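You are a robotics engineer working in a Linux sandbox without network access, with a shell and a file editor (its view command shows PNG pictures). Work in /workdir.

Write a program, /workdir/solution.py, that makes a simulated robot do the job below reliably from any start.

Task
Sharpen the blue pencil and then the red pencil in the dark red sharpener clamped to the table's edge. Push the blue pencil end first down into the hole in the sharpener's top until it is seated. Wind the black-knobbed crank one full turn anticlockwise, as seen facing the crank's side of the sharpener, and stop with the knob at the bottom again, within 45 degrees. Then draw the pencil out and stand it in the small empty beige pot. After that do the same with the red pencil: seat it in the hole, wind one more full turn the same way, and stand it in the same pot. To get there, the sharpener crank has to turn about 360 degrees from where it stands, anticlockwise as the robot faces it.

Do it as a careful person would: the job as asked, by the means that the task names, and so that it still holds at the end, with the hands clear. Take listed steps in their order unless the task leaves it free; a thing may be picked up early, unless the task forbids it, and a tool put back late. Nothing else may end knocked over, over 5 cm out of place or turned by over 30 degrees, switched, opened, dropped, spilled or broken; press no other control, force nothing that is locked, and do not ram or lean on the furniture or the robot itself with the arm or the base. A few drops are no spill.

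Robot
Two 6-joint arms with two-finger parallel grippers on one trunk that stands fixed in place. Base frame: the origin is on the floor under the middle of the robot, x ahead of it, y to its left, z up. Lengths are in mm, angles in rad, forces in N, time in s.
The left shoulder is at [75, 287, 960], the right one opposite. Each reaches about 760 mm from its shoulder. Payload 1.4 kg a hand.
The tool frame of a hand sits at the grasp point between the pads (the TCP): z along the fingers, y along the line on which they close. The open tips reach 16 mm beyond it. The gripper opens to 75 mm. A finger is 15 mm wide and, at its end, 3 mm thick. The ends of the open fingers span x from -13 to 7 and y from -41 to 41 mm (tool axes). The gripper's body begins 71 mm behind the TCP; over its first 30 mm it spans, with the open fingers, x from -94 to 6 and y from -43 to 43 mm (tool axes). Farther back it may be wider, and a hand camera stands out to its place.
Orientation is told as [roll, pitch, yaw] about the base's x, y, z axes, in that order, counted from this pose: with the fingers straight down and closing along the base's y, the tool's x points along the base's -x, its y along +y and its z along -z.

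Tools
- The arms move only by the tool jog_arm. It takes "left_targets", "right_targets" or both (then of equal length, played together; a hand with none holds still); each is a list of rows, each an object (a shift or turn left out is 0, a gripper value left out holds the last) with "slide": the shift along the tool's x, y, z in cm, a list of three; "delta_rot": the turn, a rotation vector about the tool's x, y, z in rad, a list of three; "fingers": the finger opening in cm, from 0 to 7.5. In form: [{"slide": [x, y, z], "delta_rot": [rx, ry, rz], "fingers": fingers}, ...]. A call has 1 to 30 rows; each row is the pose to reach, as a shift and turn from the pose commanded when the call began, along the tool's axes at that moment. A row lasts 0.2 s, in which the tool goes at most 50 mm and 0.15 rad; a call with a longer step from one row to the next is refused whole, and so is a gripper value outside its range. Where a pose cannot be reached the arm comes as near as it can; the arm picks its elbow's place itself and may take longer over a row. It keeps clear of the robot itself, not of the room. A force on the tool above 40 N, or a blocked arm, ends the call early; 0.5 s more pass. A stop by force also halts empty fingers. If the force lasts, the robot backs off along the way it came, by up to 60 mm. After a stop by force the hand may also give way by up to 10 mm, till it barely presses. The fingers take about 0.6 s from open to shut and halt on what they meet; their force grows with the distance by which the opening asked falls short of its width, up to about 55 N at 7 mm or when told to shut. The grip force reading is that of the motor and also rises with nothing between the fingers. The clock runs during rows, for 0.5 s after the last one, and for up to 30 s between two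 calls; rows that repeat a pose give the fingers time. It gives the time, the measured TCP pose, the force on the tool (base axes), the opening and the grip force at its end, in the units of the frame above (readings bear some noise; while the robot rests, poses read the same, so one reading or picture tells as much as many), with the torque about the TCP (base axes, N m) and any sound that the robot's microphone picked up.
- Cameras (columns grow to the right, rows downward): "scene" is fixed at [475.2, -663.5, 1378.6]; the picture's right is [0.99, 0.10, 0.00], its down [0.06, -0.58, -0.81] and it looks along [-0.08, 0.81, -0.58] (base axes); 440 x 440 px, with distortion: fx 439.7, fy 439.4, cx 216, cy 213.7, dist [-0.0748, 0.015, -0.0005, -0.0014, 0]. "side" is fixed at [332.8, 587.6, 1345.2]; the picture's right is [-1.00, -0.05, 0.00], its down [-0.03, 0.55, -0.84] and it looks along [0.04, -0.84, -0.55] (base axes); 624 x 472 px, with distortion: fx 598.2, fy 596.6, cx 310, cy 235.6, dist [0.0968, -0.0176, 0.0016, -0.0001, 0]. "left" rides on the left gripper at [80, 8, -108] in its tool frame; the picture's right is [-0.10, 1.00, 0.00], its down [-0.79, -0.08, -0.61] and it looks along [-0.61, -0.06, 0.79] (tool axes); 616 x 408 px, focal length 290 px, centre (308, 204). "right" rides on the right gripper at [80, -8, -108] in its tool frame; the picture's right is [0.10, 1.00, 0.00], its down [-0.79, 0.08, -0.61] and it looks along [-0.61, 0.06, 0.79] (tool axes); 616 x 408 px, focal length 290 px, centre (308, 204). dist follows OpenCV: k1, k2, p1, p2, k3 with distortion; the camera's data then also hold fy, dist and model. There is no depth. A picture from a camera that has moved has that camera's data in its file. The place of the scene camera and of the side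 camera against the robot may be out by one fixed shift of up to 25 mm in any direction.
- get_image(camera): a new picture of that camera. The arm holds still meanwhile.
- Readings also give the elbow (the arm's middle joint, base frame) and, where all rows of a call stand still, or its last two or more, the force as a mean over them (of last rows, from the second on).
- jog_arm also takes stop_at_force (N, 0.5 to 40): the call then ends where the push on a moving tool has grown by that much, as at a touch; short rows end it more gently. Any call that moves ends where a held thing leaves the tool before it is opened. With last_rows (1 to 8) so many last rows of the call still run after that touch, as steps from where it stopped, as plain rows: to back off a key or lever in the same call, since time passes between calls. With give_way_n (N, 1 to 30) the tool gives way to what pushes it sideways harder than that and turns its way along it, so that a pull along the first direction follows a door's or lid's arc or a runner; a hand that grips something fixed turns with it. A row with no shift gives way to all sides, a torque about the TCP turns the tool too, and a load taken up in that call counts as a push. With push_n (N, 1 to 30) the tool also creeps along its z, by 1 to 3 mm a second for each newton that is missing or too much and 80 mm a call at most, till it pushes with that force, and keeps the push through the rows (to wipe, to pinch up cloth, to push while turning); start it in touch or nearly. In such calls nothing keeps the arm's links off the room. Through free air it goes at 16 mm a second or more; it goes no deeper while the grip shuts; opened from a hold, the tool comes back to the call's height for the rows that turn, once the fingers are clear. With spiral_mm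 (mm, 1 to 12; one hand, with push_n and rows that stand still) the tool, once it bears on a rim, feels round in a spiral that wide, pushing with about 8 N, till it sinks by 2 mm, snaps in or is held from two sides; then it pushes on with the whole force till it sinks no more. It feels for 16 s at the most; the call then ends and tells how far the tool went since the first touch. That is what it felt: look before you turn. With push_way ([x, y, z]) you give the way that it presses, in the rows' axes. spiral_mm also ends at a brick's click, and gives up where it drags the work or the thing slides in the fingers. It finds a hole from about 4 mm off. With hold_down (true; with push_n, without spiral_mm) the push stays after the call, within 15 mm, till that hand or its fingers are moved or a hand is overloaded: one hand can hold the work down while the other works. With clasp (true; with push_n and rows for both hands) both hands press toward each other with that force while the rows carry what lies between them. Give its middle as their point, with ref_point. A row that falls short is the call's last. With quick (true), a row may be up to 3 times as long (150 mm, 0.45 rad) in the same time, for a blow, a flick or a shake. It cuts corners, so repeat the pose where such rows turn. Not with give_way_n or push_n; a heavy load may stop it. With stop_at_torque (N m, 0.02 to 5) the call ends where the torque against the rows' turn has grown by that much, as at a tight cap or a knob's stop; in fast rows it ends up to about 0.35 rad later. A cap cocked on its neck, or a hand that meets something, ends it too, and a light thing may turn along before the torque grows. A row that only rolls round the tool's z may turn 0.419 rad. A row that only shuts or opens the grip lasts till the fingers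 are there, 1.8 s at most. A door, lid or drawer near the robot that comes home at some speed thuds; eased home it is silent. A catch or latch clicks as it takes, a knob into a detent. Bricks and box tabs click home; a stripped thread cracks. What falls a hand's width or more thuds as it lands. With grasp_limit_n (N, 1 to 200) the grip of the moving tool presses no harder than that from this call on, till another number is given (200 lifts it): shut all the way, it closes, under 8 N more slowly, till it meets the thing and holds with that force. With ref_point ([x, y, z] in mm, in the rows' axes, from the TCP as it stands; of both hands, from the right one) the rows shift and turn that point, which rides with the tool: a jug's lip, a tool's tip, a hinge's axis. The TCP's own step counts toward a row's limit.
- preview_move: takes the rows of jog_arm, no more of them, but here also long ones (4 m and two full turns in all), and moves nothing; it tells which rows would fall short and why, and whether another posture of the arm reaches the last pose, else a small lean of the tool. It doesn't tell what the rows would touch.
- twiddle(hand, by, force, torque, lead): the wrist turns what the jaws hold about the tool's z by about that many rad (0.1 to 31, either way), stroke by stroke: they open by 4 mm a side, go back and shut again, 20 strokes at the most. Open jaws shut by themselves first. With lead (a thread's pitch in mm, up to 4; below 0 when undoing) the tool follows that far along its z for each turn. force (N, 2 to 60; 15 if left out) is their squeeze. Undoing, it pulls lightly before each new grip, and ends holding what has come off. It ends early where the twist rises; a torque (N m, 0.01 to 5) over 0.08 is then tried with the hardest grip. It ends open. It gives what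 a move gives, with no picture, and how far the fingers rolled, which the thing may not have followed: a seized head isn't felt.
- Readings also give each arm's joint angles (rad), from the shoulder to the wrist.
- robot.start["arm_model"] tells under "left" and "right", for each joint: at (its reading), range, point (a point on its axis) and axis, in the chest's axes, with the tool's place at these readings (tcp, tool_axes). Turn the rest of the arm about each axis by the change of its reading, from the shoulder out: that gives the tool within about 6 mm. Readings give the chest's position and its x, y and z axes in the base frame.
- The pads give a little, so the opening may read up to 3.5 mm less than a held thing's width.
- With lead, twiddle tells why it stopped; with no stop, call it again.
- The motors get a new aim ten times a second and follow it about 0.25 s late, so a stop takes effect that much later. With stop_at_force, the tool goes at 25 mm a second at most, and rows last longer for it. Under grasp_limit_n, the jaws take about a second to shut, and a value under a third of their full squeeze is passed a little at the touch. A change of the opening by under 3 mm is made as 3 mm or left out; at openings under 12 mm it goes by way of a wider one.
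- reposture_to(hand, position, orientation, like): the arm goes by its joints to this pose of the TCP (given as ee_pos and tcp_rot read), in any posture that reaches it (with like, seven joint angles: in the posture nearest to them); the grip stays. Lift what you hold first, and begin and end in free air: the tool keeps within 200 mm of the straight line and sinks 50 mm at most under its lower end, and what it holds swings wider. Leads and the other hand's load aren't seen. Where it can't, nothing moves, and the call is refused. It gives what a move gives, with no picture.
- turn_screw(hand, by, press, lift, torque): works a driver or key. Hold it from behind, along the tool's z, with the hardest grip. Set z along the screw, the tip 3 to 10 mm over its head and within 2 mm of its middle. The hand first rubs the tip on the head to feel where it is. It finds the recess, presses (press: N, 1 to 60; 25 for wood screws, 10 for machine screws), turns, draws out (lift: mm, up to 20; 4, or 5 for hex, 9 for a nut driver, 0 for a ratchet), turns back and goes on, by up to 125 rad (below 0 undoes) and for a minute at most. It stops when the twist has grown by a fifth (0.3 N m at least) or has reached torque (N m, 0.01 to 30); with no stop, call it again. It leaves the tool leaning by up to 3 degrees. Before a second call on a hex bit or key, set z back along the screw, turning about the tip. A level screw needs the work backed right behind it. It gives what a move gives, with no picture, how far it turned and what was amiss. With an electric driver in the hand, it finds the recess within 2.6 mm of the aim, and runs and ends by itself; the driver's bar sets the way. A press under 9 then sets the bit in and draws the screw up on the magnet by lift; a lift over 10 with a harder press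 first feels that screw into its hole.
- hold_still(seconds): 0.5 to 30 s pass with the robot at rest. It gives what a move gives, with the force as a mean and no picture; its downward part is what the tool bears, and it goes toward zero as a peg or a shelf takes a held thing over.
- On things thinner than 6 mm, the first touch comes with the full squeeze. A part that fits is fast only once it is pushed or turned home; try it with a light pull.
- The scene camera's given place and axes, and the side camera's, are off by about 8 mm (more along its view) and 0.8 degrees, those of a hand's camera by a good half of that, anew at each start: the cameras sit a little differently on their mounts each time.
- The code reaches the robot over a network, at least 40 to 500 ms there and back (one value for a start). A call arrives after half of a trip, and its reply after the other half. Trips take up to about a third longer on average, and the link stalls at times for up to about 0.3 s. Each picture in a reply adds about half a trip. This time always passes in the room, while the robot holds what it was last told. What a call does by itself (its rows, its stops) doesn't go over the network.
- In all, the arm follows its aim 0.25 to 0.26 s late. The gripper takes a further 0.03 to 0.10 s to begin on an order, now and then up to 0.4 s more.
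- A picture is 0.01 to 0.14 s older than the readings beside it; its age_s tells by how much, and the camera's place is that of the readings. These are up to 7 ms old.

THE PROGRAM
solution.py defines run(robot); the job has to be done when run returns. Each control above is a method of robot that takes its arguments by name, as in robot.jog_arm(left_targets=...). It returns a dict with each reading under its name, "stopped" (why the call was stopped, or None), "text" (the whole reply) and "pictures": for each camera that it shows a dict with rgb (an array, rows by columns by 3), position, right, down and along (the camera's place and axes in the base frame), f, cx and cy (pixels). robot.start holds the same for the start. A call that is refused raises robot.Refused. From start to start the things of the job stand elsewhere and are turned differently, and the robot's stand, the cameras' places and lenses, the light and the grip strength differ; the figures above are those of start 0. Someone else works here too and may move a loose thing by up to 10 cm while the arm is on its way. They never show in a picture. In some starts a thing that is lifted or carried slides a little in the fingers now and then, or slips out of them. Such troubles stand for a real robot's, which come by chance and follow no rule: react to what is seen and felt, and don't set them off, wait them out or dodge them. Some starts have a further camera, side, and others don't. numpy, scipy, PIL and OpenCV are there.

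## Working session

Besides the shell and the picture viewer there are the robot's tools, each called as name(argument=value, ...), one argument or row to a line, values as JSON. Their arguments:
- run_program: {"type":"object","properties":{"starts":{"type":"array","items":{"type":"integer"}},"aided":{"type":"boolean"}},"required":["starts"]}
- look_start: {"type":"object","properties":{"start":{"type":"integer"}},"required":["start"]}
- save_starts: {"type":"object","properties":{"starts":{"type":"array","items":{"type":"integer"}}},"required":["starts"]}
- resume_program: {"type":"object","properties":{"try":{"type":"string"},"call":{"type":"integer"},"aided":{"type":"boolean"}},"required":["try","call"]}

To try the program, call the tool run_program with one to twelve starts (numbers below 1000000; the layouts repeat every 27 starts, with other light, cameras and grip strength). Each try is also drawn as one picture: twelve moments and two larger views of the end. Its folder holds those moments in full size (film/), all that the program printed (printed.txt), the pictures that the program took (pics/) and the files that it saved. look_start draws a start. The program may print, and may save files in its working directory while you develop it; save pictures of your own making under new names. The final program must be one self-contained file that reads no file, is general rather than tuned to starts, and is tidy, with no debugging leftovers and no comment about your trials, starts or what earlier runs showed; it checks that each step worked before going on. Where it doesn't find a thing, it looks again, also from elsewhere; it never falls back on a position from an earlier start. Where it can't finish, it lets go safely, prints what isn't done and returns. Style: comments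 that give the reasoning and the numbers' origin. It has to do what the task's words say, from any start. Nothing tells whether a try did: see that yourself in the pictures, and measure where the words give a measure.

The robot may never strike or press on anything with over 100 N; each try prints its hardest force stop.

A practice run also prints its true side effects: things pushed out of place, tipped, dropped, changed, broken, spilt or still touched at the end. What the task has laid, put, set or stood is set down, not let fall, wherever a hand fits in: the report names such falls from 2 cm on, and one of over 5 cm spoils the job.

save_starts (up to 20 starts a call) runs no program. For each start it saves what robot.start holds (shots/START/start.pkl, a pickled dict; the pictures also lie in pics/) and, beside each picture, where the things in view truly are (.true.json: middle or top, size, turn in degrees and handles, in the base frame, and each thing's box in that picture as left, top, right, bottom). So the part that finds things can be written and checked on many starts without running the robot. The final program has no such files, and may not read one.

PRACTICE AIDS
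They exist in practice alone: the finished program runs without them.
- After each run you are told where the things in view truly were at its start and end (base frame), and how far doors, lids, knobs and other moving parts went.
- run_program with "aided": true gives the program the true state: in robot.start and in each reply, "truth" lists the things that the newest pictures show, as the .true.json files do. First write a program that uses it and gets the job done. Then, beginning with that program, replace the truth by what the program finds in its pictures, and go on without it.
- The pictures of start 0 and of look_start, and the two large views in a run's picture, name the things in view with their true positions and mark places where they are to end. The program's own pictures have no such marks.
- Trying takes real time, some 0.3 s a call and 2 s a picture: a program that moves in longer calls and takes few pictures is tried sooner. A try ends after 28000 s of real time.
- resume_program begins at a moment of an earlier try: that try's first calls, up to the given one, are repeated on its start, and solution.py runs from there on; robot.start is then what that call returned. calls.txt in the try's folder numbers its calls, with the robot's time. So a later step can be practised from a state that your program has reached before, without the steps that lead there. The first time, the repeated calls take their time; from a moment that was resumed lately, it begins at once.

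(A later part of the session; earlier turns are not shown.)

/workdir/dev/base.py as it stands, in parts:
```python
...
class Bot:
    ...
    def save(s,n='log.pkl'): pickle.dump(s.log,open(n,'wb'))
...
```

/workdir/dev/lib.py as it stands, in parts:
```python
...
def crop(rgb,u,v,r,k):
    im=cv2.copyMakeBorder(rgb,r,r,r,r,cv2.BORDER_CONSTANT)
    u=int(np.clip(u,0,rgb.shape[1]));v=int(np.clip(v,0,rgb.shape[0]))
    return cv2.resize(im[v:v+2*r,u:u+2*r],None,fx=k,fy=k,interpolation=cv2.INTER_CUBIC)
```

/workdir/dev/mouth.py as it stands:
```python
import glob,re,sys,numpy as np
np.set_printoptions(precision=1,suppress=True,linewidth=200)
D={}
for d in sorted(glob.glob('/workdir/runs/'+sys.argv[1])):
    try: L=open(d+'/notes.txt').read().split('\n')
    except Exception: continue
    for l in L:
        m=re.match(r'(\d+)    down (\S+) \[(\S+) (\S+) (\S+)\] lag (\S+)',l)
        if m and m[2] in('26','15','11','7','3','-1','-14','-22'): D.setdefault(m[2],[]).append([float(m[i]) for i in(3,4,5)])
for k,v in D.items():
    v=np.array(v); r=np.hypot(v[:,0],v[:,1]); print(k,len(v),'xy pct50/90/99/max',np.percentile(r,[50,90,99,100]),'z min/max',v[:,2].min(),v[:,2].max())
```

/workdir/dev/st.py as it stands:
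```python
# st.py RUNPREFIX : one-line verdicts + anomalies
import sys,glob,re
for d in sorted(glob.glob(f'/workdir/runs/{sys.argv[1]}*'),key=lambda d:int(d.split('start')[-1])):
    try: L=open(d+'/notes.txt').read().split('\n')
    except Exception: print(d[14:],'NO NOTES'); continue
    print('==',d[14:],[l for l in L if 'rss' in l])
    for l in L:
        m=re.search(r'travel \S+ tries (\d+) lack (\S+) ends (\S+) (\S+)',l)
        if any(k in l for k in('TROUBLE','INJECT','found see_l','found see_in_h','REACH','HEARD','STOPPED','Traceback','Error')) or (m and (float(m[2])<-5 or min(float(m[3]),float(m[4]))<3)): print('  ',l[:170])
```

run_program(
  starts=[1100,1101,1102,1103,1104,1105,1106,1107,1108,1109,1110,1111],
  aided=true,
)

```text
start 1100: the program ran to its end; ended at 543 s after 317 calls; force stops 0; side effects: none; picture: runs/030_start1100/film.png
truly, at the start (base frame, mm): new colour pencil middle [399.0, 16.0, 753.0], turned -146.0 degrees; sharpener hole top [480.0, 75.0, 812.0], turned 180.0 degrees; sharpener crank middle [424.0, 75.0, 780.0], turned to 0.0 degrees (shut -7200.0, open 7200.0); brush pot middle [622.0, -37.0, 790.0], turned -43.0 degrees; new colour pencil middle [344.0, -83.0, 753.0], turned -59.0 degrees; ink pad lid middle [350.0, -250.0, 760.0], turned to 180.0 degrees (shut 0.0, open 180.0); shavings drawer middle [480.0, 69.0, 763.0], slid to 0.0 (shut 0.0, open 50.0); ink pad middle [425.0, -250.0, 756.0], turned 180.0 degrees; glue pump middle [570.0, -244.0, 916.0], slid to -0.0 (shut 0.0, open 13.0); glue pump bottle middle [570.0, -230.0, 817.0], turned 0.0 degrees; sponge middle [370.0, -450.0, 766.0]
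truly, at the end (base frame, mm): new colour pencil middle [641.0, -56.0, 843.0], turned -92.0 degrees; sharpener hole top [480.0, 75.0, 812.0], turned 180.0 degrees; sharpener crank middle [424.0, 74.0, 780.0], turned to 721.8 degrees (shut -7200.0, open 7200.0); brush pot middle [622.0, -37.0, 790.0], turned -43.0 degrees; new colour pencil middle [623.0, -10.0, 843.0], turned 27.0 degrees; glue pump middle [570.0, -244.0, 916.0], slid to -0.0 (shut 0.0, open 13.0); ink pad lid middle [350.0, -250.0, 760.0], turned to 180.0 degrees (shut 0.0, open 180.0); ink pad middle [425.0, -250.0, 756.0], turned 180.0 degrees; glue pump bottle middle [570.0, -230.0, 817.0], turned 0.0 degrees; sponge middle [370.0, -450.0, 766.0]; shavings drawer middle [480.0, 69.0, 763.0], slid to 0.0 (shut 0.0, open 50.0); rubber stamp middle [580.0, -470.0, 788.0], turned -170.0 degrees
truly, parts that move: sharpener crank turns from -7200 (shut) to 7200 (open) degrees: 0 at the start, -1 to 721.8 on the way, 721.8 at the end; ink pad lid turns from 0 (shut) to 180 (open) degrees: 180 at the start, 180 to 180 on the way, 180 at the end; shavings drawer slides from 0 (shut) to 50 (open) mm: 0 at the start, 0 to 0 on the way, 0 at the end; glue pump slides from 0 (shut) to 13 (open) mm: -0 at the start, -0 to -0 on the way, -0 at the end; dryer switch slides from 0 (shut) to 9 (open) mm: 0 at the start, 0 to 0 on the way, 0 at the end
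The blue pencil is sharpened and stands in the pot.
The red pencil is sharpened and stands in the pot.

start 1101: the program ran to its end; ended at 454 s after 322 calls; force stops 0; side effects: none; picture: runs/030_start1101/film.png
truly, at the start (base frame, mm): new colour pencil middle [399.0, 66.0, 753.0], turned -146.0 degrees; sharpener hole top [480.0, 125.0, 812.0], turned 180.0 degrees; sharpener crank middle [424.0, 125.0, 780.0], turned to 0.0 degrees (shut -7200.0, open 7200.0); brush pot middle [675.0, -114.0, 790.0], turned -14.0 degrees; new colour pencil middle [344.0, -33.0, 753.0], turned -59.0 degrees; ink pad lid middle [350.0, -200.0, 760.0], turned to 180.0 degrees (shut 0.0, open 180.0); ink pad middle [425.0, -200.0, 756.0], turned 180.0 degrees; shavings drawer middle [480.0, 119.0, 763.0], slid to 0.0 (shut 0.0, open 50.0); glue pump middle [570.0, -194.0, 916.0], slid to -0.0 (shut 0.0, open 13.0); glue pump bottle middle [570.0, -180.0, 817.0], turned 0.0 degrees; sponge middle [370.0, -400.0, 766.0]
truly, at the end (base frame, mm): new colour pencil middle [695.0, -96.0, 842.0], turned -29.0 degrees; sharpener hole top [480.0, 125.0, 812.0], turned 180.0 degrees; sharpener crank middle [424.0, 125.0, 780.0], turned to 719.9 degrees (shut -7200.0, open 7200.0); brush pot middle [675.0, -114.0, 790.0], turned -14.0 degrees; new colour pencil middle [648.0, -117.0, 843.0], turned 30.0 degrees; glue pump middle [570.0, -194.0, 916.0], slid to -0.0 (shut 0.0, open 13.0); ink pad lid middle [350.0, -200.0, 760.0], turned to 180.0 degrees (shut 0.0, open 180.0); ink pad middle [425.0, -200.0, 756.0], turned 180.0 degrees; sponge middle [370.0, -400.0, 766.0]; glue pump bottle middle [570.0, -180.0, 817.0], turned 0.0 degrees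; shavings drawer middle [480.0, 119.0, 763.0], slid to 0.0 (shut 0.0, open 50.0); rubber stamp middle [580.0, -420.0, 788.0], turned -170.0 degrees; plywood offcut middle [685.0, -400.0, 751.0], turned -94.0 degrees
truly, parts that move: sharpener crank turns from -7200 (shut) to 7200 (open) degrees: 0 at the start, 0 to 719.9 on the way, 719.9 at the end; ink pad lid turns from 0 (shut) to 180 (open) degrees: 180 at the start, 180 to 180 on the way, 180 at the end; shavings drawer slides from 0 (shut) to 50 (open) mm: 0 at the start, 0 to 0 on the way, 0 at the end; glue pump slides from 0 (shut) to 13 (open) mm: -0 at the start, -0 to -0 on the way, -0 at the end; dryer switch slides from 0 (shut) to 9 (open) mm: 0 at the start, 0 to 0 on the way, 0 at the end
The blue pencil is sharpened and stands in the pot.
The red pencil is sharpened and stands in the pot.

start 1102: the program ran to its end; ended at 542 s after 322 calls; force stops 0; side effects: none; picture: runs/030_start1102/film.png
truly, at the start (base frame, mm): new colour pencil middle [399.0, 16.0, 753.0], turned -146.0 degrees; sharpener hole top [480.0, 75.0, 812.0], turned 180.0 degrees; sharpener crank middle [424.0, 75.0, 780.0], turned to 0.0 degrees (shut -7200.0, open 7200.0); brush pot middle [693.0, 5.0, 790.0], turned -58.0 degrees; new colour pencil middle [344.0, -83.0, 753.0], turned -59.0 degrees; shavings drawer middle [480.0, 69.0, 763.0], slid to 0.0 (shut 0.0, open 50.0); ink pad lid middle [350.0, -250.0, 760.0], turned to 180.0 degrees (shut 0.0, open 180.0); ink pad middle [425.0, -250.0, 756.0], turned 180.0 degrees; glue pump middle [570.0, -244.0, 916.0], slid to -0.0 (shut 0.0, open 13.0); glue pump bottle middle [570.0, -230.0, 817.0], turned 0.0 degrees
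truly, at the end (base frame, mm): new colour pencil middle [711.0, 25.0, 843.0], turned -63.0 degrees; sharpener hole top [480.0, 75.0, 812.0], turned 180.0 degrees; sharpener crank middle [424.0, 73.0, 780.0], turned to 723.4 degrees (shut -7200.0, open 7200.0); brush pot middle [693.0, 5.0, 790.0], turned -58.0 degrees; new colour pencil middle [695.0, -22.0, 843.0], turned 5.0 degrees; glue pump middle [570.0, -244.0, 916.0], slid to -0.0 (shut 0.0, open 13.0); ink pad lid middle [350.0, -250.0, 760.0], turned to 180.0 degrees (shut 0.0, open 180.0); ink pad middle [425.0, -250.0, 756.0], turned 180.0 degrees; glue pump bottle middle [570.0, -230.0, 817.0], turned 0.0 degrees; sponge middle [370.0, -450.0, 766.0]; shavings drawer middle [480.0, 69.0, 763.0], slid to 0.0 (shut 0.0, open 50.0); rubber stamp middle [580.0, -470.0, 788.0], turned -170.0 degrees
truly, parts that move: sharpener crank turns from -7200 (shut) to 7200 (open) degrees: 0 at the start, 0 to 723.4 on the way, 723.4 at the end; shavings drawer slides from 0 (shut) to 50 (open) mm: 0 at the start, 0 to 0 on the way, 0 at the end; ink pad lid turns from 0 (shut) to 180 (open) degrees: 180 at the start, 180 to 180 on the way, 180 at the end; glue pump slides from 0 (shut) to 13 (open) mm: -0 at the start, -0 to -0 on the way, -0 at the end; dryer switch slides from 0 (shut) to 9 (open) mm: 0 at the start, 0 to 0 on the way, 0 at the end; glue gun trigger slides from 0 (shut) to 13 (open) mm: -0 at the start, -0 to -0 on the way, -0 at the end
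The blue pencil is sharpened and stands in the pot.
The red pencil is sharpened and stands in the pot.

start 1103: the program ran to its end; ended at 458 s after 321 calls; force stops 0; side effects: none; picture: runs/030_start1103/film.png
truly, at the start (base frame, mm): new colour pencil middle [399.0, 16.0, 753.0], turned -146.0 degrees; sharpener hole top [480.0, 75.0, 812.0], turned 180.0 degrees; sharpener crank middle [424.0, 75.0, 780.0], turned to 0.0 degrees (shut -7200.0, open 7200.0); brush pot middle [579.0, -11.0, 790.0], turned -122.0 degrees; new colour pencil middle [344.0, -83.0, 753.0], turned -59.0 degrees; ink pad lid middle [350.0, -250.0, 760.0], turned to 180.0 degrees (shut 0.0, open 180.0); shavings drawer middle [480.0, 69.0, 763.0], slid to 0.0 (shut 0.0, open 50.0); ink pad middle [425.0, -250.0, 756.0], turned 180.0 degrees; glue pump middle [570.0, -244.0, 916.0], slid to -0.0 (shut 0.0, open 13.0); glue pump bottle middle [570.0, -230.0, 817.0], turned 0.0 degrees; sponge middle [370.0, -450.0, 766.0]
truly, at the end (base frame, mm): new colour pencil middle [606.0, -15.0, 843.0], turned -67.0 degrees; sharpener hole top [480.0, 75.0, 812.0], turned 180.0 degrees; sharpener crank middle [424.0, 74.0, 780.0], turned to 721.1 degrees (shut -7200.0, open 7200.0); brush pot middle [579.0, -11.0, 790.0], turned -122.0 degrees; new colour pencil middle [582.0, -37.0, 843.0], turned 46.0 degrees; glue pump middle [570.0, -244.0, 916.0], slid to -0.0 (shut 0.0, open 13.0); ink pad lid middle [350.0, -250.0, 760.0], turned to 180.0 degrees (shut 0.0, open 180.0); ink pad middle [425.0, -250.0, 756.0], turned 180.0 degrees; glue pump bottle middle [570.0, -230.0, 817.0], turned 0.0 degrees; sponge middle [370.0, -450.0, 766.0]; shavings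 drawer middle [480.0, 69.0, 763.0], slid to 0.0 (shut 0.0, open 50.0); rubber stamp middle [580.0, -470.0, 788.0], turned -170.0 degrees
truly, parts that move: sharpener crank turns from -7200 (shut) to 7200 (open) degrees: 0 at the start, -0.2 to 721.1 on the way, 721.1 at the end; ink pad lid turns from 0 (shut) to 180 (open) degrees: 180 at the start, 180 to 180 on the way, 180 at the end; shavings drawer slides from 0 (shut) to 50 (open) mm: 0 at the start, 0 to 0 on the way, 0 at the end; glue pump slides from 0 (shut) to 13 (open) mm: -0 at the start, -0 to -0 on the way, -0 at the end; dryer switch slides from 0 (shut) to 9 (open) mm: 0 at the start, 0 to 0 on the way, 0 at the end
The blue pencil is sharpened and stands in the pot.
The red pencil is sharpened and stands in the pot.

start 1104: the program ran to its end; ended at 611 s after 334 calls; force stops 0; side effects: none; picture: runs/030_start1104/film.png
truly, at the start (base frame, mm): new colour pencil middle [399.0, -34.0, 753.0], turned -146.0 degrees; sharpener hole top [480.0, 25.0, 812.0], turned 180.0 degrees; sharpener crank middle [424.0, 25.0, 780.0], turned to 0.0 degrees (shut -7200.0, open 7200.0); brush pot middle [493.0, -151.0, 790.0], turned -146.0 degrees; new colour pencil middle [344.0, -133.0, 753.0], turned -59.0 degrees; ink pad lid middle [350.0, -300.0, 760.0], turned to 180.0 degrees (shut 0.0, open 180.0); glue pump middle [570.0, -294.0, 916.0], slid to -0.0 (shut 0.0, open 13.0); ink pad middle [425.0, -300.0, 756.0], turned 180.0 degrees; shavings drawer middle [480.0, 19.0, 763.0], slid to 0.0 (shut 0.0, open 50.0); glue pump bottle middle [570.0, -280.0, 817.0], turned 0.0 degrees; sponge middle [370.0, -500.0, 766.0]
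truly, at the end (base frame, mm): new colour pencil middle [512.0, -134.0, 843.0], turned -96.0 degrees; sharpener hole top [480.0, 25.0, 812.0], turned 180.0 degrees; sharpener crank middle [424.0, 24.0, 780.0], turned to 722.1 degrees (shut -7200.0, open 7200.0); brush pot middle [493.0, -151.0, 790.0], turned -146.0 degrees; new colour pencil middle [495.0, -178.0, 843.0], turned 27.0 degrees; glue pump middle [570.0, -294.0, 916.0], slid to -0.0 (shut 0.0, open 13.0); ink pad lid middle [350.0, -300.0, 760.0], turned to 180.0 degrees (shut 0.0, open 180.0); ink pad middle [425.0, -300.0, 756.0], turned 180.0 degrees; glue pump bottle middle [570.0, -280.0, 817.0], turned 0.0 degrees; sponge middle [370.0, -500.0, 766.0]; shavings drawer middle [480.0, 19.0, 763.0], slid to 0.0 (shut 0.0, open 50.0); rubber stamp middle [580.0, -520.0, 788.0], turned -170.0 degrees
truly, parts that move: sharpener crank turns from -7200 (shut) to 7200 (open) degrees: 0 at the start, -0.6 to 722.1 on the way, 722.1 at the end; ink pad lid turns from 0 (shut) to 180 (open) degrees: 180 at the start, 180 to 180 on the way, 180 at the end; glue pump slides from 0 (shut) to 13 (open) mm: -0 at the start, -0 to -0 on the way, -0 at the end; shavings drawer slides from 0 (shut) to 50 (open) mm: 0 at the start, 0 to 0 on the way, 0 at the end; dryer switch slides from 0 (shut) to 9 (open) mm: 0 at the start, 0 to 0 on the way, 0 at the end
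Trying again: the blue pencil is not where it lay.
The blue pencil is sharpened and stands in the pot.
The red pencil is sharpened and stands in the pot.

start 1105: the program ran to its end; ended at 466 s after 322 calls; force stops 0; side effects: none; picture: runs/030_start1105/film.png
truly, at the start (base frame, mm): new colour pencil middle [399.0, -34.0, 753.0], turned -146.0 degrees; sharpener hole top [480.0, 25.0, 812.0], turned 180.0 degrees; sharpener crank middle [424.0, 25.0, 780.0], turned to 0.0 degrees (shut -7200.0, open 7200.0); brush pot middle [631.0, -54.0, 790.0], turned -109.0 degrees; new colour pencil middle [344.0, -133.0, 753.0], turned -59.0 degrees; ink pad lid middle [350.0, -300.0, 760.0], turned to 180.0 degrees (shut 0.0, open 180.0); glue pump middle [570.0, -294.0, 916.0], slid to -0.0 (shut 0.0, open 13.0); ink pad middle [425.0, -300.0, 756.0], turned 180.0 degrees; shavings drawer middle [480.0, 19.0, 763.0], slid to 0.0 (shut 0.0, open 50.0); glue pump bottle middle [570.0, -280.0, 817.0], turned 0.0 degrees; sponge middle [370.0, -500.0, 766.0]
truly, at the end (base frame, mm): new colour pencil middle [651.0, -72.0, 843.0], turned 30.0 degrees; sharpener hole top [480.0, 25.0, 812.0], turned 180.0 degrees; sharpener crank middle [424.0, 24.0, 780.0], turned to 721.8 degrees (shut -7200.0, open 7200.0); brush pot middle [631.0, -54.0, 790.0], turned -109.0 degrees; new colour pencil middle [626.0, -31.0, 831.0], turned 24.0 degrees; glue pump middle [570.0, -294.0, 916.0], slid to -0.0 (shut 0.0, open 13.0); ink pad lid middle [350.0, -300.0, 760.0], turned to 180.0 degrees (shut 0.0, open 180.0); ink pad middle [425.0, -300.0, 756.0], turned 180.0 degrees; glue pump bottle middle [570.0, -280.0, 817.0], turned 0.0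 degrees; sponge middle [370.0, -500.0, 766.0]; shavings drawer middle [480.0, 19.0, 763.0], slid to 0.0 (shut 0.0, open 50.0); rubber stamp middle [580.0, -520.0, 788.0], turned -170.0 degrees
truly, parts that move: sharpener crank turns from -7200 (shut) to 7200 (open) degrees: 0 at the start, 0 to 721.8 on the way, 721.8 at the end; ink pad lid turns from 0 (shut) to 180 (open) degrees: 180 at the start, 180 to 180 on the way, 180 at the end; glue pump slides from 0 (shut) to 13 (open) mm: -0 at the start, -0 to -0 on the way, -0 at the end; shavings drawer slides from 0 (shut) to 50 (open) mm: 0 at the start, 0 to 0 on the way, 0 at the end; dryer switch slides from 0 (shut) to 9 (open) mm: 0 at the start, 0 to 0 on the way, 0 at the end; glue gun trigger slides from 0 (shut) to 13 (open) mm: -0 at the start, -0 to -0 on the way, -0 at the end
The blue pencil is sharpened and stands in the pot.
The red pencil is sharpened and stands in the pot.

start 1106: the program ran to its end; ended at 471 s after 322 calls; force stops 0; side effects: none; picture: runs/030_start1106/film.png
truly, at the start (base frame, mm): new colour pencil middle [449.0, 16.0, 753.0], turned -146.0 degrees; sharpener hole top [530.0, 75.0, 812.0], turned 180.0 degrees; sharpener crank middle [474.0, 75.0, 780.0], turned to 0.0 degrees (shut -7200.0, open 7200.0); brush pot middle [646.0, -44.0, 790.0], turned 167.0 degrees; new colour pencil middle [394.0, -83.0, 753.0], turned -59.0 degrees; ink pad lid middle [400.0, -250.0, 760.0], turned to 180.0 degrees (shut 0.0, open 180.0); shavings drawer middle [530.0, 69.0, 763.0], slid to 0.0 (shut 0.0, open 50.0); ink pad middle [475.0, -250.0, 756.0], turned 180.0 degrees; glue pump middle [620.0, -244.0, 916.0], slid to -0.0 (shut 0.0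, open 13.0); glue pump bottle middle [620.0, -230.0, 817.0], turned 0.0 degrees
truly, at the end (base frame, mm): new colour pencil middle [672.0, -44.0, 843.0], turned -110.0 degrees; sharpener hole top [530.0, 75.0, 812.0], turned 180.0 degrees; sharpener crank middle [474.0, 75.0, 780.0], turned to 719.5 degrees (shut -7200.0, open 7200.0); brush pot middle [646.0, -44.0, 790.0], turned 168.0 degrees; new colour pencil middle [644.0, -71.0, 843.0], turned 18.0 degrees; ink pad lid middle [400.0, -250.0, 760.0], turned to 180.0 degrees (shut 0.0, open 180.0); glue pump middle [620.0, -244.0, 916.0], slid to -0.0 (shut 0.0, open 13.0); ink pad middle [475.0, -250.0, 756.0], turned 180.0 degrees; sponge middle [420.0, -450.0, 766.0]; glue pump bottle middle [620.0, -230.0, 817.0], turned 0.0 degrees; shavings drawer middle [530.0, 69.0, 763.0], slid to 0.0 (shut 0.0, open 50.0); rubber stamp middle [630.0, -470.0, 788.0], turned -170.0 degrees
truly, parts that move: sharpener crank turns from -7200 (shut) to 7200 (open) degrees: 0 at the start, -0.4 to 719.5 on the way, 719.5 at the end; ink pad lid turns from 0 (shut) to 180 (open) degrees: 180 at the start, 180 to 180 on the way, 180 at the end; shavings drawer slides from 0 (shut) to 50 (open) mm: 0 at the start, 0 to 0 on the way, 0 at the end; glue pump slides from 0 (shut) to 13 (open) mm: -0 at the start, -0 to -0 on the way, -0 at the end; dryer switch slides from 0 (shut) to 9 (open) mm: 0 at the start, 0 to 0 on the way, 0 at the end
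The blue pencil is sharpened and stands in the pot.
The red pencil is sharpened and stands in the pot.

start 1107: the program ran to its end; ended at 443 s after 322 calls; force stops 0; side effects: none; picture: runs/030_start1107/film.png
truly, at the start (base frame, mm): new colour pencil middle [449.0, -34.0, 753.0], turned -146.0 degrees; sharpener hole top [530.0, 25.0, 812.0], turned 180.0 degrees; sharpener crank middle [474.0, 25.0, 780.0], turned to 0.0 degrees (shut -7200.0, open 7200.0); brush pot middle [675.0, -122.0, 790.0], turned -64.0 degrees; new colour pencil middle [394.0, -133.0, 753.0], turned -59.0 degrees; ink pad lid middle [400.0, -300.0, 760.0], turned to 180.0 degrees (shut 0.0, open 180.0); ink pad middle [475.0, -300.0, 756.0], turned 180.0 degrees; glue pump middle [620.0, -294.0, 916.0], slid to -0.0 (shut 0.0, open 13.0); shavings drawer middle [530.0, 19.0, 763.0], slid to 0.0 (shut 0.0, open 50.0); glue pump bottle middle [620.0, -280.0, 817.0], turned 0.0 degrees; sponge middle [420.0, -500.0, 766.0]
truly, at the end (base frame, mm): new colour pencil middle [695.0, -104.0, 843.0], turned 23.0 degrees; sharpener hole top [530.0, 25.0, 812.0], turned 180.0 degrees; sharpener crank middle [474.0, 25.0, 780.0], turned to 720.6 degrees (shut -7200.0, open 7200.0); brush pot middle [675.0, -122.0, 790.0], turned -64.0 degrees; new colour pencil middle [648.0, -122.0, 843.0], turned 18.0 degrees; ink pad lid middle [400.0, -300.0, 760.0], turned to 180.0 degrees (shut 0.0, open 180.0); glue pump middle [620.0, -294.0, 916.0], slid to -0.0 (shut 0.0, open 13.0); ink pad middle [475.0, -300.0, 756.0], turned 180.0 degrees; glue pump bottle middle [620.0, -280.0, 817.0], turned 0.0 degrees; sponge middle [420.0, -500.0, 766.0]; shavings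 drawer middle [530.0, 19.0, 763.0], slid to 0.0 (shut 0.0, open 50.0); rubber stamp middle [630.0, -520.0, 788.0], turned -170.0 degrees
truly, parts that move: sharpener crank turns from -7200 (shut) to 7200 (open) degrees: 0 at the start, 0 to 720.6 on the way, 720.6 at the end; ink pad lid turns from 0 (shut) to 180 (open) degrees: 180 at the start, 180 to 180 on the way, 180 at the end; glue pump slides from 0 (shut) to 13 (open) mm: -0 at the start, -0 to -0 on the way, -0 at the end; shavings drawer slides from 0 (shut) to 50 (open) mm: 0 at the start, 0 to 0 on the way, 0 at the end; dryer switch slides from 0 (shut) to 9 (open) mm: 0 at the start, 0 to 0 on the way, 0 at the end; glue gun trigger slides from 0 (shut) to 13 (open) mm: -0 at the start, -0 to -0 on the way, -0 at the end
The blue pencil is sharpened and stands in the pot.
The red pencil is sharpened and stands in the pot.

start 1108: the program ran to its end; ended at 453 s after 325 calls; force stops 0; side effects: none; picture: runs/030_start1108/film.png
truly, at the start (base frame, mm): new colour pencil middle [449.0, 66.0, 753.0], turned -146.0 degrees; sharpener hole top [530.0, 125.0, 812.0], turned 180.0 degrees; sharpener crank middle [474.0, 125.0, 780.0], turned to 0.0 degrees (shut -7200.0, open 7200.0); brush pot middle [678.0, 41.0, 790.0], turned -1.0 degrees; new colour pencil middle [394.0, -33.0, 753.0], turned -59.0 degrees; ink pad lid middle [400.0, -200.0, 760.0], turned to 180.0 degrees (shut 0.0, open 180.0); shavings drawer middle [530.0, 119.0, 763.0], slid to 0.0 (shut 0.0, open 50.0); ink pad middle [475.0, -200.0, 756.0], turned 180.0 degrees; glue pump middle [620.0, -194.0, 916.0], slid to -0.0 (shut 0.0, open 13.0); glue pump bottle middle [620.0, -180.0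, 817.0], turned 0.0 degrees; sponge middle [420.0, -400.0, 766.0]
truly, at the end (base frame, mm): new colour pencil middle [677.0, 14.0, 842.0], turned -46.0 degrees; sharpener hole top [530.0, 125.0, 812.0], turned 180.0 degrees; sharpener crank middle [474.0, 125.0, 780.0], turned to 720.0 degrees (shut -7200.0, open 7200.0); brush pot middle [678.0, 41.0, 790.0], turned -1.0 degrees; new colour pencil middle [699.0, 58.0, 843.0], turned 41.0 degrees; ink pad lid middle [400.0, -200.0, 760.0], turned to 180.0 degrees (shut 0.0, open 180.0); glue pump middle [620.0, -194.0, 916.0], slid to -0.0 (shut 0.0, open 13.0); sponge middle [420.0, -400.0, 766.0]; ink pad middle [475.0, -200.0, 756.0], turned 180.0 degrees; shavings drawer middle [530.0, 119.0, 763.0], slid to 0.0 (shut 0.0, open 50.0); glue pump bottle middle [620.0, -180.0, 817.0], turned 0.0 degrees; rubber stamp middle [630.0, -420.0, 788.0], turned -170.0 degrees
truly, parts that move: sharpener crank turns from -7200 (shut) to 7200 (open) degrees: 0 at the start, 0 to 720 on the way, 720 at the end; ink pad lid turns from 0 (shut) to 180 (open) degrees: 180 at the start, 180 to 180 on the way, 180 at the end; shavings drawer slides from 0 (shut) to 50 (open) mm: 0 at the start, 0 to 0 on the way, 0 at the end; glue pump slides from 0 (shut) to 13 (open) mm: -0 at the start, -0 to -0 on the way, -0 at the end; dryer switch slides from 0 (shut) to 9 (open) mm: 0 at the start, 0 to 0 on the way, 0 at the end; glue gun trigger slides from 0 (shut) to 13 (open) mm: -0 at the start, -0 to -0 on the way, -0 at the end
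Trying again: the blue pencil has shifted in the fingers.
The blue pencil is sharpened and stands in the pot.
The red pencil is sharpened and stands in the pot.

start 1109: the program ran to its end; ended at 435 s after 320 calls; force stops 0; side effects: none; picture: runs/030_start1109/film.png
truly, at the start (base frame, mm): new colour pencil middle [399.0, 16.0, 753.0], turned -146.0 degrees; sharpener hole top [480.0, 75.0, 812.0], turned 180.0 degrees; sharpener crank middle [424.0, 75.0, 780.0], turned to 0.0 degrees (shut -7200.0, open 7200.0); brush pot middle [576.0, 7.0, 790.0], turned -122.0 degrees; new colour pencil middle [344.0, -83.0, 753.0], turned -59.0 degrees; ink pad lid middle [350.0, -250.0, 760.0], turned to 180.0 degrees (shut 0.0, open 180.0); shavings drawer middle [480.0, 69.0, 763.0], slid to 0.0 (shut 0.0, open 50.0); ink pad middle [425.0, -250.0, 756.0], turned 180.0 degrees; glue pump middle [570.0, -244.0, 916.0], slid to -0.0 (shut 0.0, open 13.0); glue pump bottle middle [570.0, -230.0, 817.0], turned 0.0 degrees
truly, at the end (base frame, mm): new colour pencil middle [595.0, -12.0, 843.0], turned -82.0 degrees; sharpener hole top [480.0, 75.0, 812.0], turned 180.0 degrees; sharpener crank middle [424.0, 74.0, 780.0], turned to 722.0 degrees (shut -7200.0, open 7200.0); brush pot middle [576.0, 7.0, 790.0], turned -122.0 degrees; new colour pencil middle [577.0, 33.0, 843.0], turned 54.0 degrees; glue pump middle [570.0, -244.0, 916.0], slid to -0.0 (shut 0.0, open 13.0); ink pad lid middle [350.0, -250.0, 760.0], turned to 180.0 degrees (shut 0.0, open 180.0); ink pad middle [425.0, -250.0, 756.0], turned 180.0 degrees; glue pump bottle middle [570.0, -230.0, 817.0], turned 0.0 degrees; sponge middle [370.0, -450.0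, 766.0]; shavings drawer middle [480.0, 69.0, 763.0], slid to 0.0 (shut 0.0, open 50.0); rubber stamp middle [580.0, -470.0, 788.0], turned -170.0 degrees
truly, parts that move: sharpener crank turns from -7200 (shut) to 7200 (open) degrees: 0 at the start, 0 to 722 on the way, 722 at the end; ink pad lid turns from 0 (shut) to 180 (open) degrees: 180 at the start, 180 to 180 on the way, 180 at the end; shavings drawer slides from 0 (shut) to 50 (open) mm: 0 at the start, 0 to 0 on the way, 0 at the end; glue pump slides from 0 (shut) to 13 (open) mm: -0 at the start, -0 to -0 on the way, -0 at the end; dryer switch slides from 0 (shut) to 9 (open) mm: 0 at the start, 0 to 0 on the way, 0 at the end
The blue pencil is sharpened and stands in the pot.
The red pencil is sharpened and stands in the pot.

start 1110: the program ran to its end; ended at 472 s after 320 calls; force stops 0; side effects: none; picture: runs/030_start1110/film.png
truly, at the start (base frame, mm): new colour pencil middle [399.0, -34.0, 753.0], turned -146.0 degrees; sharpener hole top [480.0, 25.0, 812.0], turned 180.0 degrees; sharpener crank middle [424.0, 25.0, 780.0], turned to 0.0 degrees (shut -7200.0, open 7200.0); brush pot middle [489.0, -133.0, 790.0], turned 66.0 degrees; new colour pencil middle [344.0, -133.0, 753.0], turned -59.0 degrees; ink pad lid middle [350.0, -300.0, 760.0], turned to 180.0 degrees (shut 0.0, open 180.0); glue pump middle [570.0, -294.0, 916.0], slid to -0.0 (shut 0.0, open 13.0); ink pad middle [425.0, -300.0, 756.0], turned 180.0 degrees; shavings drawer middle [480.0, 19.0, 763.0], slid to 0.0 (shut 0.0, open 50.0); glue pump bottle middle [570.0, -280.0, 817.0], turned 0.0 degrees; sponge middle [370.0, -500.0, 766.0]
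truly, at the end (base frame, mm): new colour pencil middle [515.0, -134.0, 843.0], turned -111.0 degrees; sharpener hole top [480.0, 25.0, 812.0], turned 180.0 degrees; sharpener crank middle [424.0, 25.0, 780.0], turned to 719.4 degrees (shut -7200.0, open 7200.0); brush pot middle [489.0, -133.0, 790.0], turned 66.0 degrees; new colour pencil middle [487.0, -106.0, 842.0], turned 36.0 degrees; glue pump middle [570.0, -294.0, 916.0], slid to -0.0 (shut 0.0, open 13.0); ink pad lid middle [350.0, -300.0, 760.0], turned to 180.0 degrees (shut 0.0, open 180.0); ink pad middle [425.0, -300.0, 756.0], turned 180.0 degrees; glue pump bottle middle [570.0, -280.0, 817.0], turned 0.0 degrees; sponge middle [370.0, -500.0, 766.0]; shavings drawer middle [480.0, 19.0, 763.0], slid to 0.0 (shut 0.0, open 50.0); rubber stamp middle [580.0, -520.0, 788.0], turned -170.0 degrees
truly, parts that move: sharpener crank turns from -7200 (shut) to 7200 (open) degrees: 0 at the start, 0 to 719.4 on the way, 719.4 at the end; ink pad lid turns from 0 (shut) to 180 (open) degrees: 180 at the start, 180 to 180 on the way, 180 at the end; glue pump slides from 0 (shut) to 13 (open) mm: -0 at the start, -0 to -0 on the way, -0 at the end; shavings drawer slides from 0 (shut) to 50 (open) mm: 0 at the start, 0 to 0 on the way, 0 at the end; dryer switch slides from 0 (shut) to 9 (open) mm: 0 at the start, 0 to 0 on the way, 0 at the end
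The blue pencil is sharpened and stands in the pot.
The red pencil is sharpened and stands in the pot.

start 1111: the program ran to its end; ended at 511 s after 332 calls; force stops 0; side effects: none; picture: runs/030_start1111/film.png
truly, at the start (base frame, mm): new colour pencil middle [399.0, 66.0, 753.0], turned -146.0 degrees; sharpener hole top [480.0, 125.0, 812.0], turned 180.0 degrees; sharpener crank middle [424.0, 125.0, 780.0], turned to 0.0 degrees (shut -7200.0, open 7200.0); brush pot middle [685.0, -143.0, 790.0], turned -112.0 degrees; new colour pencil middle [344.0, -33.0, 753.0], turned -59.0 degrees; ink pad lid middle [350.0, -200.0, 760.0], turned to 180.0 degrees (shut 0.0, open 180.0); shavings drawer middle [480.0, 119.0, 763.0], slid to 0.0 (shut 0.0, open 50.0); ink pad middle [425.0, -200.0, 756.0], turned 180.0 degrees; glue pump middle [570.0, -194.0, 916.0], slid to -0.0 (shut 0.0, open 13.0); glue pump bottle middle [570.0, -180.0, 817.0], turned 0.0 degrees; sponge middle [370.0, -400.0, 766.0]
truly, at the end (base frame, mm): new colour pencil middle [696.0, -121.0, 830.0], turned -9.0 degrees; sharpener hole top [480.0, 125.0, 812.0], turned 180.0 degrees; sharpener crank middle [424.0, 124.0, 780.0], turned to 721.5 degrees (shut -7200.0, open 7200.0); brush pot middle [686.0, -143.0, 790.0], turned -112.0 degrees; new colour pencil middle [687.0, -168.0, 831.0], turned 58.0 degrees; glue pump middle [570.0, -194.0, 916.0], slid to -0.0 (shut 0.0, open 13.0); ink pad lid middle [350.0, -200.0, 760.0], turned to 180.0 degrees (shut 0.0, open 180.0); ink pad middle [425.0, -200.0, 756.0], turned 180.0 degrees; sponge middle [370.0, -400.0, 766.0]; glue pump bottle middle [570.0, -180.0, 817.0], turned 0.0 degrees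; shavings drawer middle [480.0, 119.0, 763.0], slid to 0.0 (shut 0.0, open 50.0); rubber stamp middle [580.0, -420.0, 788.0], turned -170.0 degrees; plywood offcut middle [685.0, -400.0, 751.0], turned -94.0 degrees
truly, parts that move: sharpener crank turns from -7200 (shut) to 7200 (open) degrees: 0 at the start, 0 to 721.5 on the way, 721.5 at the end; ink pad lid turns from 0 (shut) to 180 (open) degrees: 180 at the start, 180 to 180 on the way, 180 at the end; shavings drawer slides from 0 (shut) to 50 (open) mm: 0 at the start, 0 to 0 on the way, 0 at the end; glue pump slides from 0 (shut) to 13 (open) mm: -0 at the start, -0 to -0 on the way, -0 at the end; dryer switch slides from 0 (shut) to 9 (open) mm: 0 at the start, 0 to 0 on the way, 0 at the end
The blue pencil is sharpened and stands in the pot.
The red pencil is sharpened and stands in the pot.
```

```bash
cd /workdir/dev; cmp ../solution.py final_v1.py; ls ../runs | tail -13 | tr '\n' ' '; echo; python3 st.py 030; python3 mouth.py "030*"; python3 mouth2.py "030*"
```

```text
../solution.py final_v1.py differ: byte 31442, line 644
029_start783020 030_start1100 030_start1101 030_start1102 030_start1103 030_start1104 030_start1105 030_start1106 030_start1107 030_start1108 030_start1109 030_start1110 030_start1111 
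== 030_start1100 ['317 rss MB 379 cpu 99.2']
== 030_start1101 ['322 rss MB 378 cpu 90.0']
   312 travel left tries 3 lack 0.00 ends -12.5 103.0 length 682.1
== 030_start1102 ['322 rss MB 378 cpu 101.0']
== 030_start1103 ['321 rss MB 376 cpu 101.8']
   310 travel left tries 0 lack 0.00 ends 2.39 97.3 length 252.7
== 030_start1104 ['334 rss MB 378 cpu 106.0']
   9 travel left tries 1 lack 0.00 ends 64.5 -2.08 length 339.5
   18 TROUBLE the blue pencil is not where it lay 
   18 travel right tries 0 lack 0.00 ends 2.15 4.2 length 2.97
   19 travel left tries 3 lack -0.95 ends 1.67 97.1 length 420.3
   24 found see_lying [367.9 77.9 752.9 380.2 -96.6 752.8]
== 030_start1105 ['322 rss MB 380 cpu 107.7']
== 030_start1106 ['322 rss MB 378 cpu 100.4']
== 030_start1107 ['322 rss MB 378 cpu 94.9']
== 030_start1108 ['325 rss MB 376 cpu 98.5']
   136 TROUBLE the blue pencil has shifted in the fingers 
== 030_start1109 ['320 rss MB 378 cpu 93.5']
   172 travel right tries 0 lack 0.00 ends 1.03 50.6 length 531.5
   310 travel left tries 0 lack 0.00 ends -0.35 86.2 length 297.8
== 030_start1110 ['320 rss MB 377 cpu 105.4']
== 030_start1111 ['332 rss MB 383 cpu 102.4']
   316 travel right tries 1 lack 0.00 ends 0.29 118.9 length 484.8
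26 24 xy pct50/90/99/max [0.8 1.4 1.8 1.8] z min/max -1.1 1.7
15 24 xy pct50/90/99/max [0.8 1.2 1.8 1.9] z min/max -1.6 0.8
11 24 xy pct50/90/99/max [0.7 0.9 1.2 1.2] z min/max -3.0 1.6
7 24 xy pct50/90/99/max [0.5 1.3 1.9 2.1] z min/max -1.7 1.9
3 24 xy pct50/90/99/max [0.6 0.9 1.2 1.2] z min/max -1.2 1.8
-1 24 xy pct50/90/99/max [0.6 1.  1.1 1.1] z min/max -1.5 1.6
-14 24 xy pct50/90/99/max [0.5 1.  1.5 1.6] z min/max -1.2 1.6
-22 24 xy pct50/90/99/max [0.5 1.  1.1 1.1] z min/max -1.6 1.0
24
true centre at 11                  mean [-0.42 -0.38] sd [0.81 0.7 ] max [2. 1.]
est-true centre at 11              mean [0.15 0.17] sd [0.66 0.53] max [1.3  1.15]
  (along, across heading)          mean [0.33 0.17] sd [0.48 0.62] max [1.25 1.65]
est-true z at 11                   mean [-1.18] sd [0.72] max [2.7]
est-true z at -22                  mean [-1.57] sd [0.57] max [2.7]
true centre at -22                 mean [-0.08 -0.33] sd [0.76 0.75] max [2. 2.]
est-true centre at -22             mean [-0.01  0.15] sd [0.49 0.45] max [1.2  1.25]
tip change in hand at 11           mean [ 0.17 -0.16  0.05] sd [0.48 0.47 0.39] max [0.6 1.  1.6]
tip change in hand at -22          mean [ 0.3  -0.22 -0.05] sd [0.4  0.56 0.49] max [0.6 1.2 1.6]
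track 7                            mean [ 0.06  0.17 -0.09] sd [0.52 0.61 0.76] max [1.2 1.7 1.9]
  (along, across)                  mean [0.2 0.1] sd [0.57 0.55] max [1.43 2.07]
track 3                            mean [ 0.1  -0.03  0.25] sd [0.51 0.38 0.91] max [1.  0.7 1.8]
  (along, across)                  mean [-0.04 -0.03] sd [0.5 0.4] max [1.22 0.78]
track -1                           mean [ 0.14 -0.02  0.14] sd [0.51 0.44 0.79] max [1.1 1.  1.6]
  (along, across)                  mean [-0.05 -0.  ] sd [0.51 0.46] max [1.06 0.8 ]
track -6                           mean [-0.02  0.09 -0.08] sd [0.45 0.43 0.66] max [1.2 1.  2.1]
  (along, across)                  mean [-0.11  0.01] sd [0.48 0.39] max [1.18 0.82]
track -14                          mean [-0.05  0.04  0.22] sd [0.43 0.51 0.72] max [1.1 1.1 1.6]
  (along, across)                  mean [ 0.17 -0.03] sd [0.57 0.32] max [1.55 0.76]
standing, off est. hole            mean [0.99 0.42] sd [1.17 1.  ] max [2.9 2. ]
030_start1109 est-true [-1.2   1.15] [-1.05  1.25] true [ 2. -1.] [ 1. -1.] z -1.6
030_start1105 est-true [1.3 0.4] [0.35 0.7 ] true [-2. -1.] [-1. -1.] z -1.8
030_start1102 est-true [ 1.  -0.8] [ 0.35 -0.15] true [-1.  0.] [0. 0.] z -1.6
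030_start1100 est-true [-0.95  0.65] [-0.2   0.35] true [ 1. -1.] [ 0. -1.] z -0.9
030_start1108 est-true [0.95 0.6 ] [0.35 0.55] true [-1. -1.] [0. 0.] z -1.5
030_start1109 est-true [1.05 0.4 ] [0.05 0.3 ] true [-1.  0.] [0. 0.] z -0.1
030_start1104 est-true [0.45 0.85] [0.65 0.35] true [-1. -1.] [-2. -1.] z -2.1
030_start1111 est-true [0.05 0.9 ] [0.1  0.95] true [ 0. -1.] [ 0. -1.] z -1.5
```

```bash
cd /workdir/runs; grep -n -B28 -A14 "TROUBLE" 030_start1108/notes.txt | cut -c1-200
```

```text
93-101    grip 15.1 [-2.8 -1.9 8.9]
94-102    stroke 61.6 59.8 15.0 [-1.9 0.8 -0.7 -0.0 -0.0 0.0] [-0.5 0.0 3.4] [1.5 -0.2 0.2]
95-107    knob votes [0.8]
96-107 knob 298.7 [0.0 -1.0 -1.0] 35.6 297.9
97-111    grip 15.1 [-4.4 -0.5 8.3]
98-112    stroke 61.3 60.8 15.1 [-0.2 0.2 -0.2 -0.0 -0.0 0.0] [2.8 -1.6 0.4] [1.0 0.4 -1.7]
99-117    knob votes [0.9]
100-117 knob 359.4 [0.0 0.0 0.0] 36.0 359.1
101-118 plan left True 1.22 [[132.2 0.0 38.2] [-36.8 0.0 -7.1]]
102-118 plan right True 1.28 [[137.0 0.0 2.0] [-38.0 0.0 2.0]]
103-118 travel left tries 0 lack 0.00 ends 60.4 94.1 length 283.3
104-119 travel right tries 0 lack 0.00 ends 104.3 44.8 length 492.0
105-123       shown [76.0 170.0] 95.0
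106-123    pencil blue -0.50 {left0:[-0.6 -0.3] right1:[2.4 -0.2] scene2:[-0.5 -1.1]}
107-123 draw [-2.0 0.6 -0.7 -3.2 1.6 -0.9] 50.1
108-127 grip 6.5 57.1 [136.4 -3.7 1.9 -38.6 -1.4 1.1]
109-129 leave 1.00 [[691.5 36.5 756.5] [0.1 0.0 1.0] 30.0]
110-129 travel right tries 0 lack 0.00 ends 9.3 41.3 length 272.7
111-130 watch left -80.0 -50.0 1.00 30
112-130 travel left tries 0 lack 0.00 ends 96.0 32.8 length 274.2
113-133 watch left -25.0 -40.0 0.89 34
114-133 travel left tries 0 lack 0.00 ends 39.6 27.0 length 37.3
115-136       shown [12.0 133.0] 122.0
116-136    pencil blue -0.50 {left0:[0.1 -0.3] left1:[-0.0 0.2] scene2:[-0.1 0.0]}
117-136 held [0.3 -0.4 50.3 9.6 0.2 -5.5] tip [734.3 63.2 876.0] top [-27.5 -27.1 170.7]
118-136    est-truth [1.7 1.7 -11.2] tilt 167 z [886.0 1059.0]
119-136    pot votes [0.7 0.7 0.7]
120-136 pot [0.0 0.0 -0.8]
121:136 TROUBLE the blue pencil has shifted in the fingers 
122-137 leave 1.00 [[678.5 23.5 755.7] [-0.0 -0.1 1.0] 40.0]
123-137 travel left tries 0 lack 0.00 ends 25.7 93.9 length 268.1
124-138 travel right tries 0 lack 0.00 ends 53.3 40.5 length 59.9
125-139 watch left -70.0 -50.0 1.00 30
126-139 travel left tries 0 lack 0.00 ends 95.3 53.5 length 271.2
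127-141 watch left -15.0 -30.0 0.87 38
128-141 travel left tries 0 lack 0.00 ends 59.8 26.4 length 71.8
129-144       shown [10.0 144.0] 135.0
130-144    pencil blue -0.50 {left0:[0.3 0.1] left1:[-0.3 -0.1] scene2:[0.0 0.1]}
131-144 held [1.1 -0.6 -1.6 0.8 -0.3 -0.6] tip [677.4 25.3 867.1] top [1.1 -23.9 173.4]
132-144    est-truth [0.1 1.4 -10.7] tilt 172 z [877.0 1051.0]
133-144    pot votes [0.7 0.8 0.6]
134-144 pot [0.0 0.0 0.0]
135-146    down 88.0 [-0.1 -0.9 10.5] lag 5.4 [2.5 1.5 1.5] 5.8
```

```bash
cd /workdir/runs; sed -n 135,165p 030_start1108/notes.txt | cut -c1-200; echo; grep -h "est-truth" 030_start*/notes.txt | awk '{gsub(/[][]/,""); print $5}' | sort -n | uniq -c | head -12; cd ../dev; grep -n "def find_start" -A 26 src/e_find.py
```

```text
146    down 88.0 [-0.1 -0.9 10.5] lag 5.4 [2.5 1.5 1.5] 5.8
147    down 78.0 [2.3 -0.6 4.2] lag 9.5 [-0.5 0.2 2.6] 5.8
148    down 66.0 [1.6 -0.2 0.5] lag 10.0 [3.9 3.1 2.0] 5.8
149    down 50 [1.0 -0.9 -0.0] lag 9.9 [3.7 1.4 0.7] 5.8
150    down 35 [0.6 -0.7 0.9] lag 10.7 [0.6 1.3 1.8] 5.8
153    pot votes [0.7 0.0 0.4]
153 pot [0.0 0.0 0.0]
153       shown [75.0 140.0] 66.0
153    pencil blue -0.50 {left0:[-0.0 0.1] right1:[0.1 -0.1]}
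153 held [0.4 0.1 0.3 0.3 -0.2 0.8] tip [679.2 23.0 791.1] top [-1.6 -24.4 173.3]
153    est-truth [-0.4 3.0 -11.7] tilt 172 z [802.0 976.0]
154    down 20 [-0.2 -0.4 -1.1] lag 9.6 [-0.4 0.5 2.0] 5.8
155    down 10 [0.0 0.3 0.1] lag 9.7 [4.7 2.5 1.2] 5.8
156    down 4 [0.4 -0.4 1.0] lag 10.7 [0.2 0.9 1.7] 5.8
157    down 0 [1.2 0.8 1.5] lag 12.1 [0.5 0.9 2.0] 5.8
158    down -3 [1.7 1.3 1.1] lag 13.0 [0.4 0.4 2.0] 5.8
159    down -6 [1.8 1.3 2.3] lag 15.2 [0.9 0.9 2.4] 5.8
160 release
165       shown [73.0 170.0] 98.0
165    pencil blue -0.50 {left0:[-0.0 -0.0] right1:[-0.0 -0.0]}
165       shown [74.0 170.0] 97.0
165    pencil blue -0.50 {left0:[-0.0 -0.0] right1:[-0.0 -0.0]}
165 standing [2.5 -7.1 -75.0] [-1.6 -22.2] [-6.9 -41.6 96.3]
165    est-truth [-0.5 2.2 -2.1] tilt 169 z [756.0 929.0]
165 plan left True 0.79 [[82.0 0.0 12.4] [-93.0 0.0 12.5]]
165 plan right True 1.29 [[95.8 0.0 31.6] [-76.5 -0.0 1.1]]
165 travel left tries 0 lack 0.00 ends 60.0 93.7 length 270.3
166 travel right tries 0 lack 0.00 ends 36.1 44.7 length 424.5
170    pot votes [0.0 0.6 0.6]
170 pot [0.0 0.8 0.0]
170       shown [17.0 177.0] 161.0

      1 -11.7
      1 -11.2
      1 -10.7
      1 -4.9
      1 -4.2
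      1 -4.1
      1 -3.6
      1 -3.2
      1 -3.0
      1 -2.9
      3 -2.8
      3 -2.7
209:def find_start(views, images, line, least):
210-    """The station at which a pencil on a known line begins: the one that takes in most of what
211-    shows. Where hidden ends leave a choice, it is the nearest to the guess."""
212-    sharpness = [view.focal[0] / np.linalg.norm(line[0] - view.eye) for view in views]
213-    shown, bare = np.zeros((2, len(ALONG)), bool)
214-    for view, image, sharp in zip(views, images, sharpness):
215-        crest = ridge(strip(view, image, line, 2)[0], 0.5)[:, 24:-24].max(1)
216-        if sharp > 0.7 * max(sharpness) and crest.max() > 0.02:     # blur draws a pencil out
217-            shown |= crest > 0.5 * np.median(crest[crest > 0.02])
218-            # Nothing like wood can hide a pencil that lies flat, so there wood rules it out.
219-            if abs(line[1, 2] - line[0, 2]) < 30:
220-                bare |= strip(view, view.wood(), line, 2)[0][:, 24:-24].min(1) > 0.9
221-    shown = ndimage.binary_opening(shown, np.ones(4))
222-    window = np.ones(int(PENCIL_LENGTH))
223-    support = np.convolve(np.where(shown, 1.0, -1.0 * bare), window, "valid")
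224-    starts = ALONG[:len(support)] - 0.5
225-    best = np.argmax(support - 0.1 * np.abs(starts))
226-    note("      shown", ALONG[shown][[0, -1]] if shown.any() else None, support[best])
227-    return starts[best] if support[best] >= least else None
228-
229-
```

```bash
cd /workdir/runs/030_start1108; ls; ls pics | sed -n 1,200p | tr '\n' ' ' | cut -c1-2500; sed -n 130,150p calls.txt | cut -c1-150
```

```text
calls.txt
film
film.png
log.pkl
notes.txt
pics
printed.txt
solution.py
views.pkl
000_left.json 000_left.png 000_right.json 000_right.png 000_scene.json 000_scene.png 000_side.json 000_side.png 003_left.json 003_left.png 004_right.json 004_right.png 008_left.json 008_left.png 009_right.json 009_right.png 013_left.json 013_left.png 014_right.json 014_right.png 015_scene.json 015_scene.png 017_left.json 017_left.png 018_right.json 018_right.png 019_scene.json 019_scene.png 029_right.json 029_right.png 032_right.json 032_right.png 033_scene.json 033_scene.png 037_right.json 037_right.png 038_scene.json 038_scene.png 041_right.json 041_right.png 042_scene.json 042_scene.png 045_right.json 045_right.png 046_scene.json 046_scene.png 051_right.json 051_right.png 052_scene.json 052_scene.png 061_left.json 061_left.png 062_right.json 062_right.png 063_scene.json 063_scene.png 069_left.json 069_left.png 080_left.json 080_left.png 091_left.json 091_left.png 102_left.json 102_left.png 112_left.json 112_left.png 123_left.json 123_left.png 134_left.json 134_left.png 139_left.json 139_left.png 140_right.json 140_right.png 141_scene.json 141_scene.png 152_left.json 152_left.png 154_left.json 154_left.png 155_scene.json 155_scene.png 160_left.json 160_left.png 163_left.json 163_left.png 164_scene.json 164_scene.png 171_left.json 171_left.png 172_right.json 172_right.png 173_scene.json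 173_scene.png 183_left.json 183_left.png 184_right.json 184_right.png 185_scene.json 185_scene.png 188_right.json 188_right.png 189_left.json 189_left.png 190_scene.json 190_scene.png 192_right.json 192_right.png 193_left.json 193_left.png 194_scene.json 194_scene.png 204_left.json 204_left.png 206_left.json 206_left.png 207_scene.json 207_scene.png 211_left.json 211_left.png 212_scene.json 212_scene.png 215_left.json 215_left.png 216_scene.json 216_scene.png 219_left.json 219_left.png 220_scene.json 220_scene.png 225_left.json 225_left.png 226_scene.json 226_scene.png 234_left.json 234_left.png 235_right.json 235_right.png 236_scene.json 236_scene.png 240_left.json 240_left.png 250_left.json 250_left.png 259_left.json 259_left.png 270_left.json 270_left.png 281_left.json 281_left.png 291_left.json 291_left.png 302_left.json 302_left.png 307_left.json 307_left.png 308_right.json 308_right.png 309_scene.json 309_scene.png 318_right.json 318_right.png 320_right.json 320_right.png 321_scene.json 321_scene.png 328_left.json 328_left.png 329_right.json 329_right.png 330_scene.json 330_scene.png 338_left.json 338_left.png 339_right.json 339_right.png 340_scene.json 340_scene.png
130 192.6 s jog_arm
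131 195.7 s jog_arm
132 196.8 s jog_arm
133 196.9 s get_image
134 199.4 s jog_arm
135 199.4 s get_image
136 200.7 s get_image
137 201.9 s jog_arm
138 205.1 s jog_arm
139 206.3 s jog_arm
140 209.4 s jog_arm
141 209.4 s get_image
142 211.8 s jog_arm
143 211.8 s get_image
144 213.3 s get_image
145 214.7 s jog_arm
146 215.9 s jog_arm
147 217.4 s jog_arm
148 218.8 s jog_arm
149 220.3 s jog_arm
150 221.4 s jog_arm
```

```bash
cd /workdir/runs/030_start1108; python3 - <<'E'
from PIL import Image
a=[Image.open(f'pics/{n}.png').convert('RGB') for n in ('160_left','163_left','164_scene','154_left')]
W=Image.new('RGB',(1232,848))
W.paste(a[0],(0,0));W.paste(a[1],(616,0));W.paste(a[2].crop((220,60,400,240)).resize((440,440),Image.LANCZOS),(0,408));W.paste(a[3],(616,408))
W.save('/workdir/dev/v.png')
E
```

```text
(no output)
```

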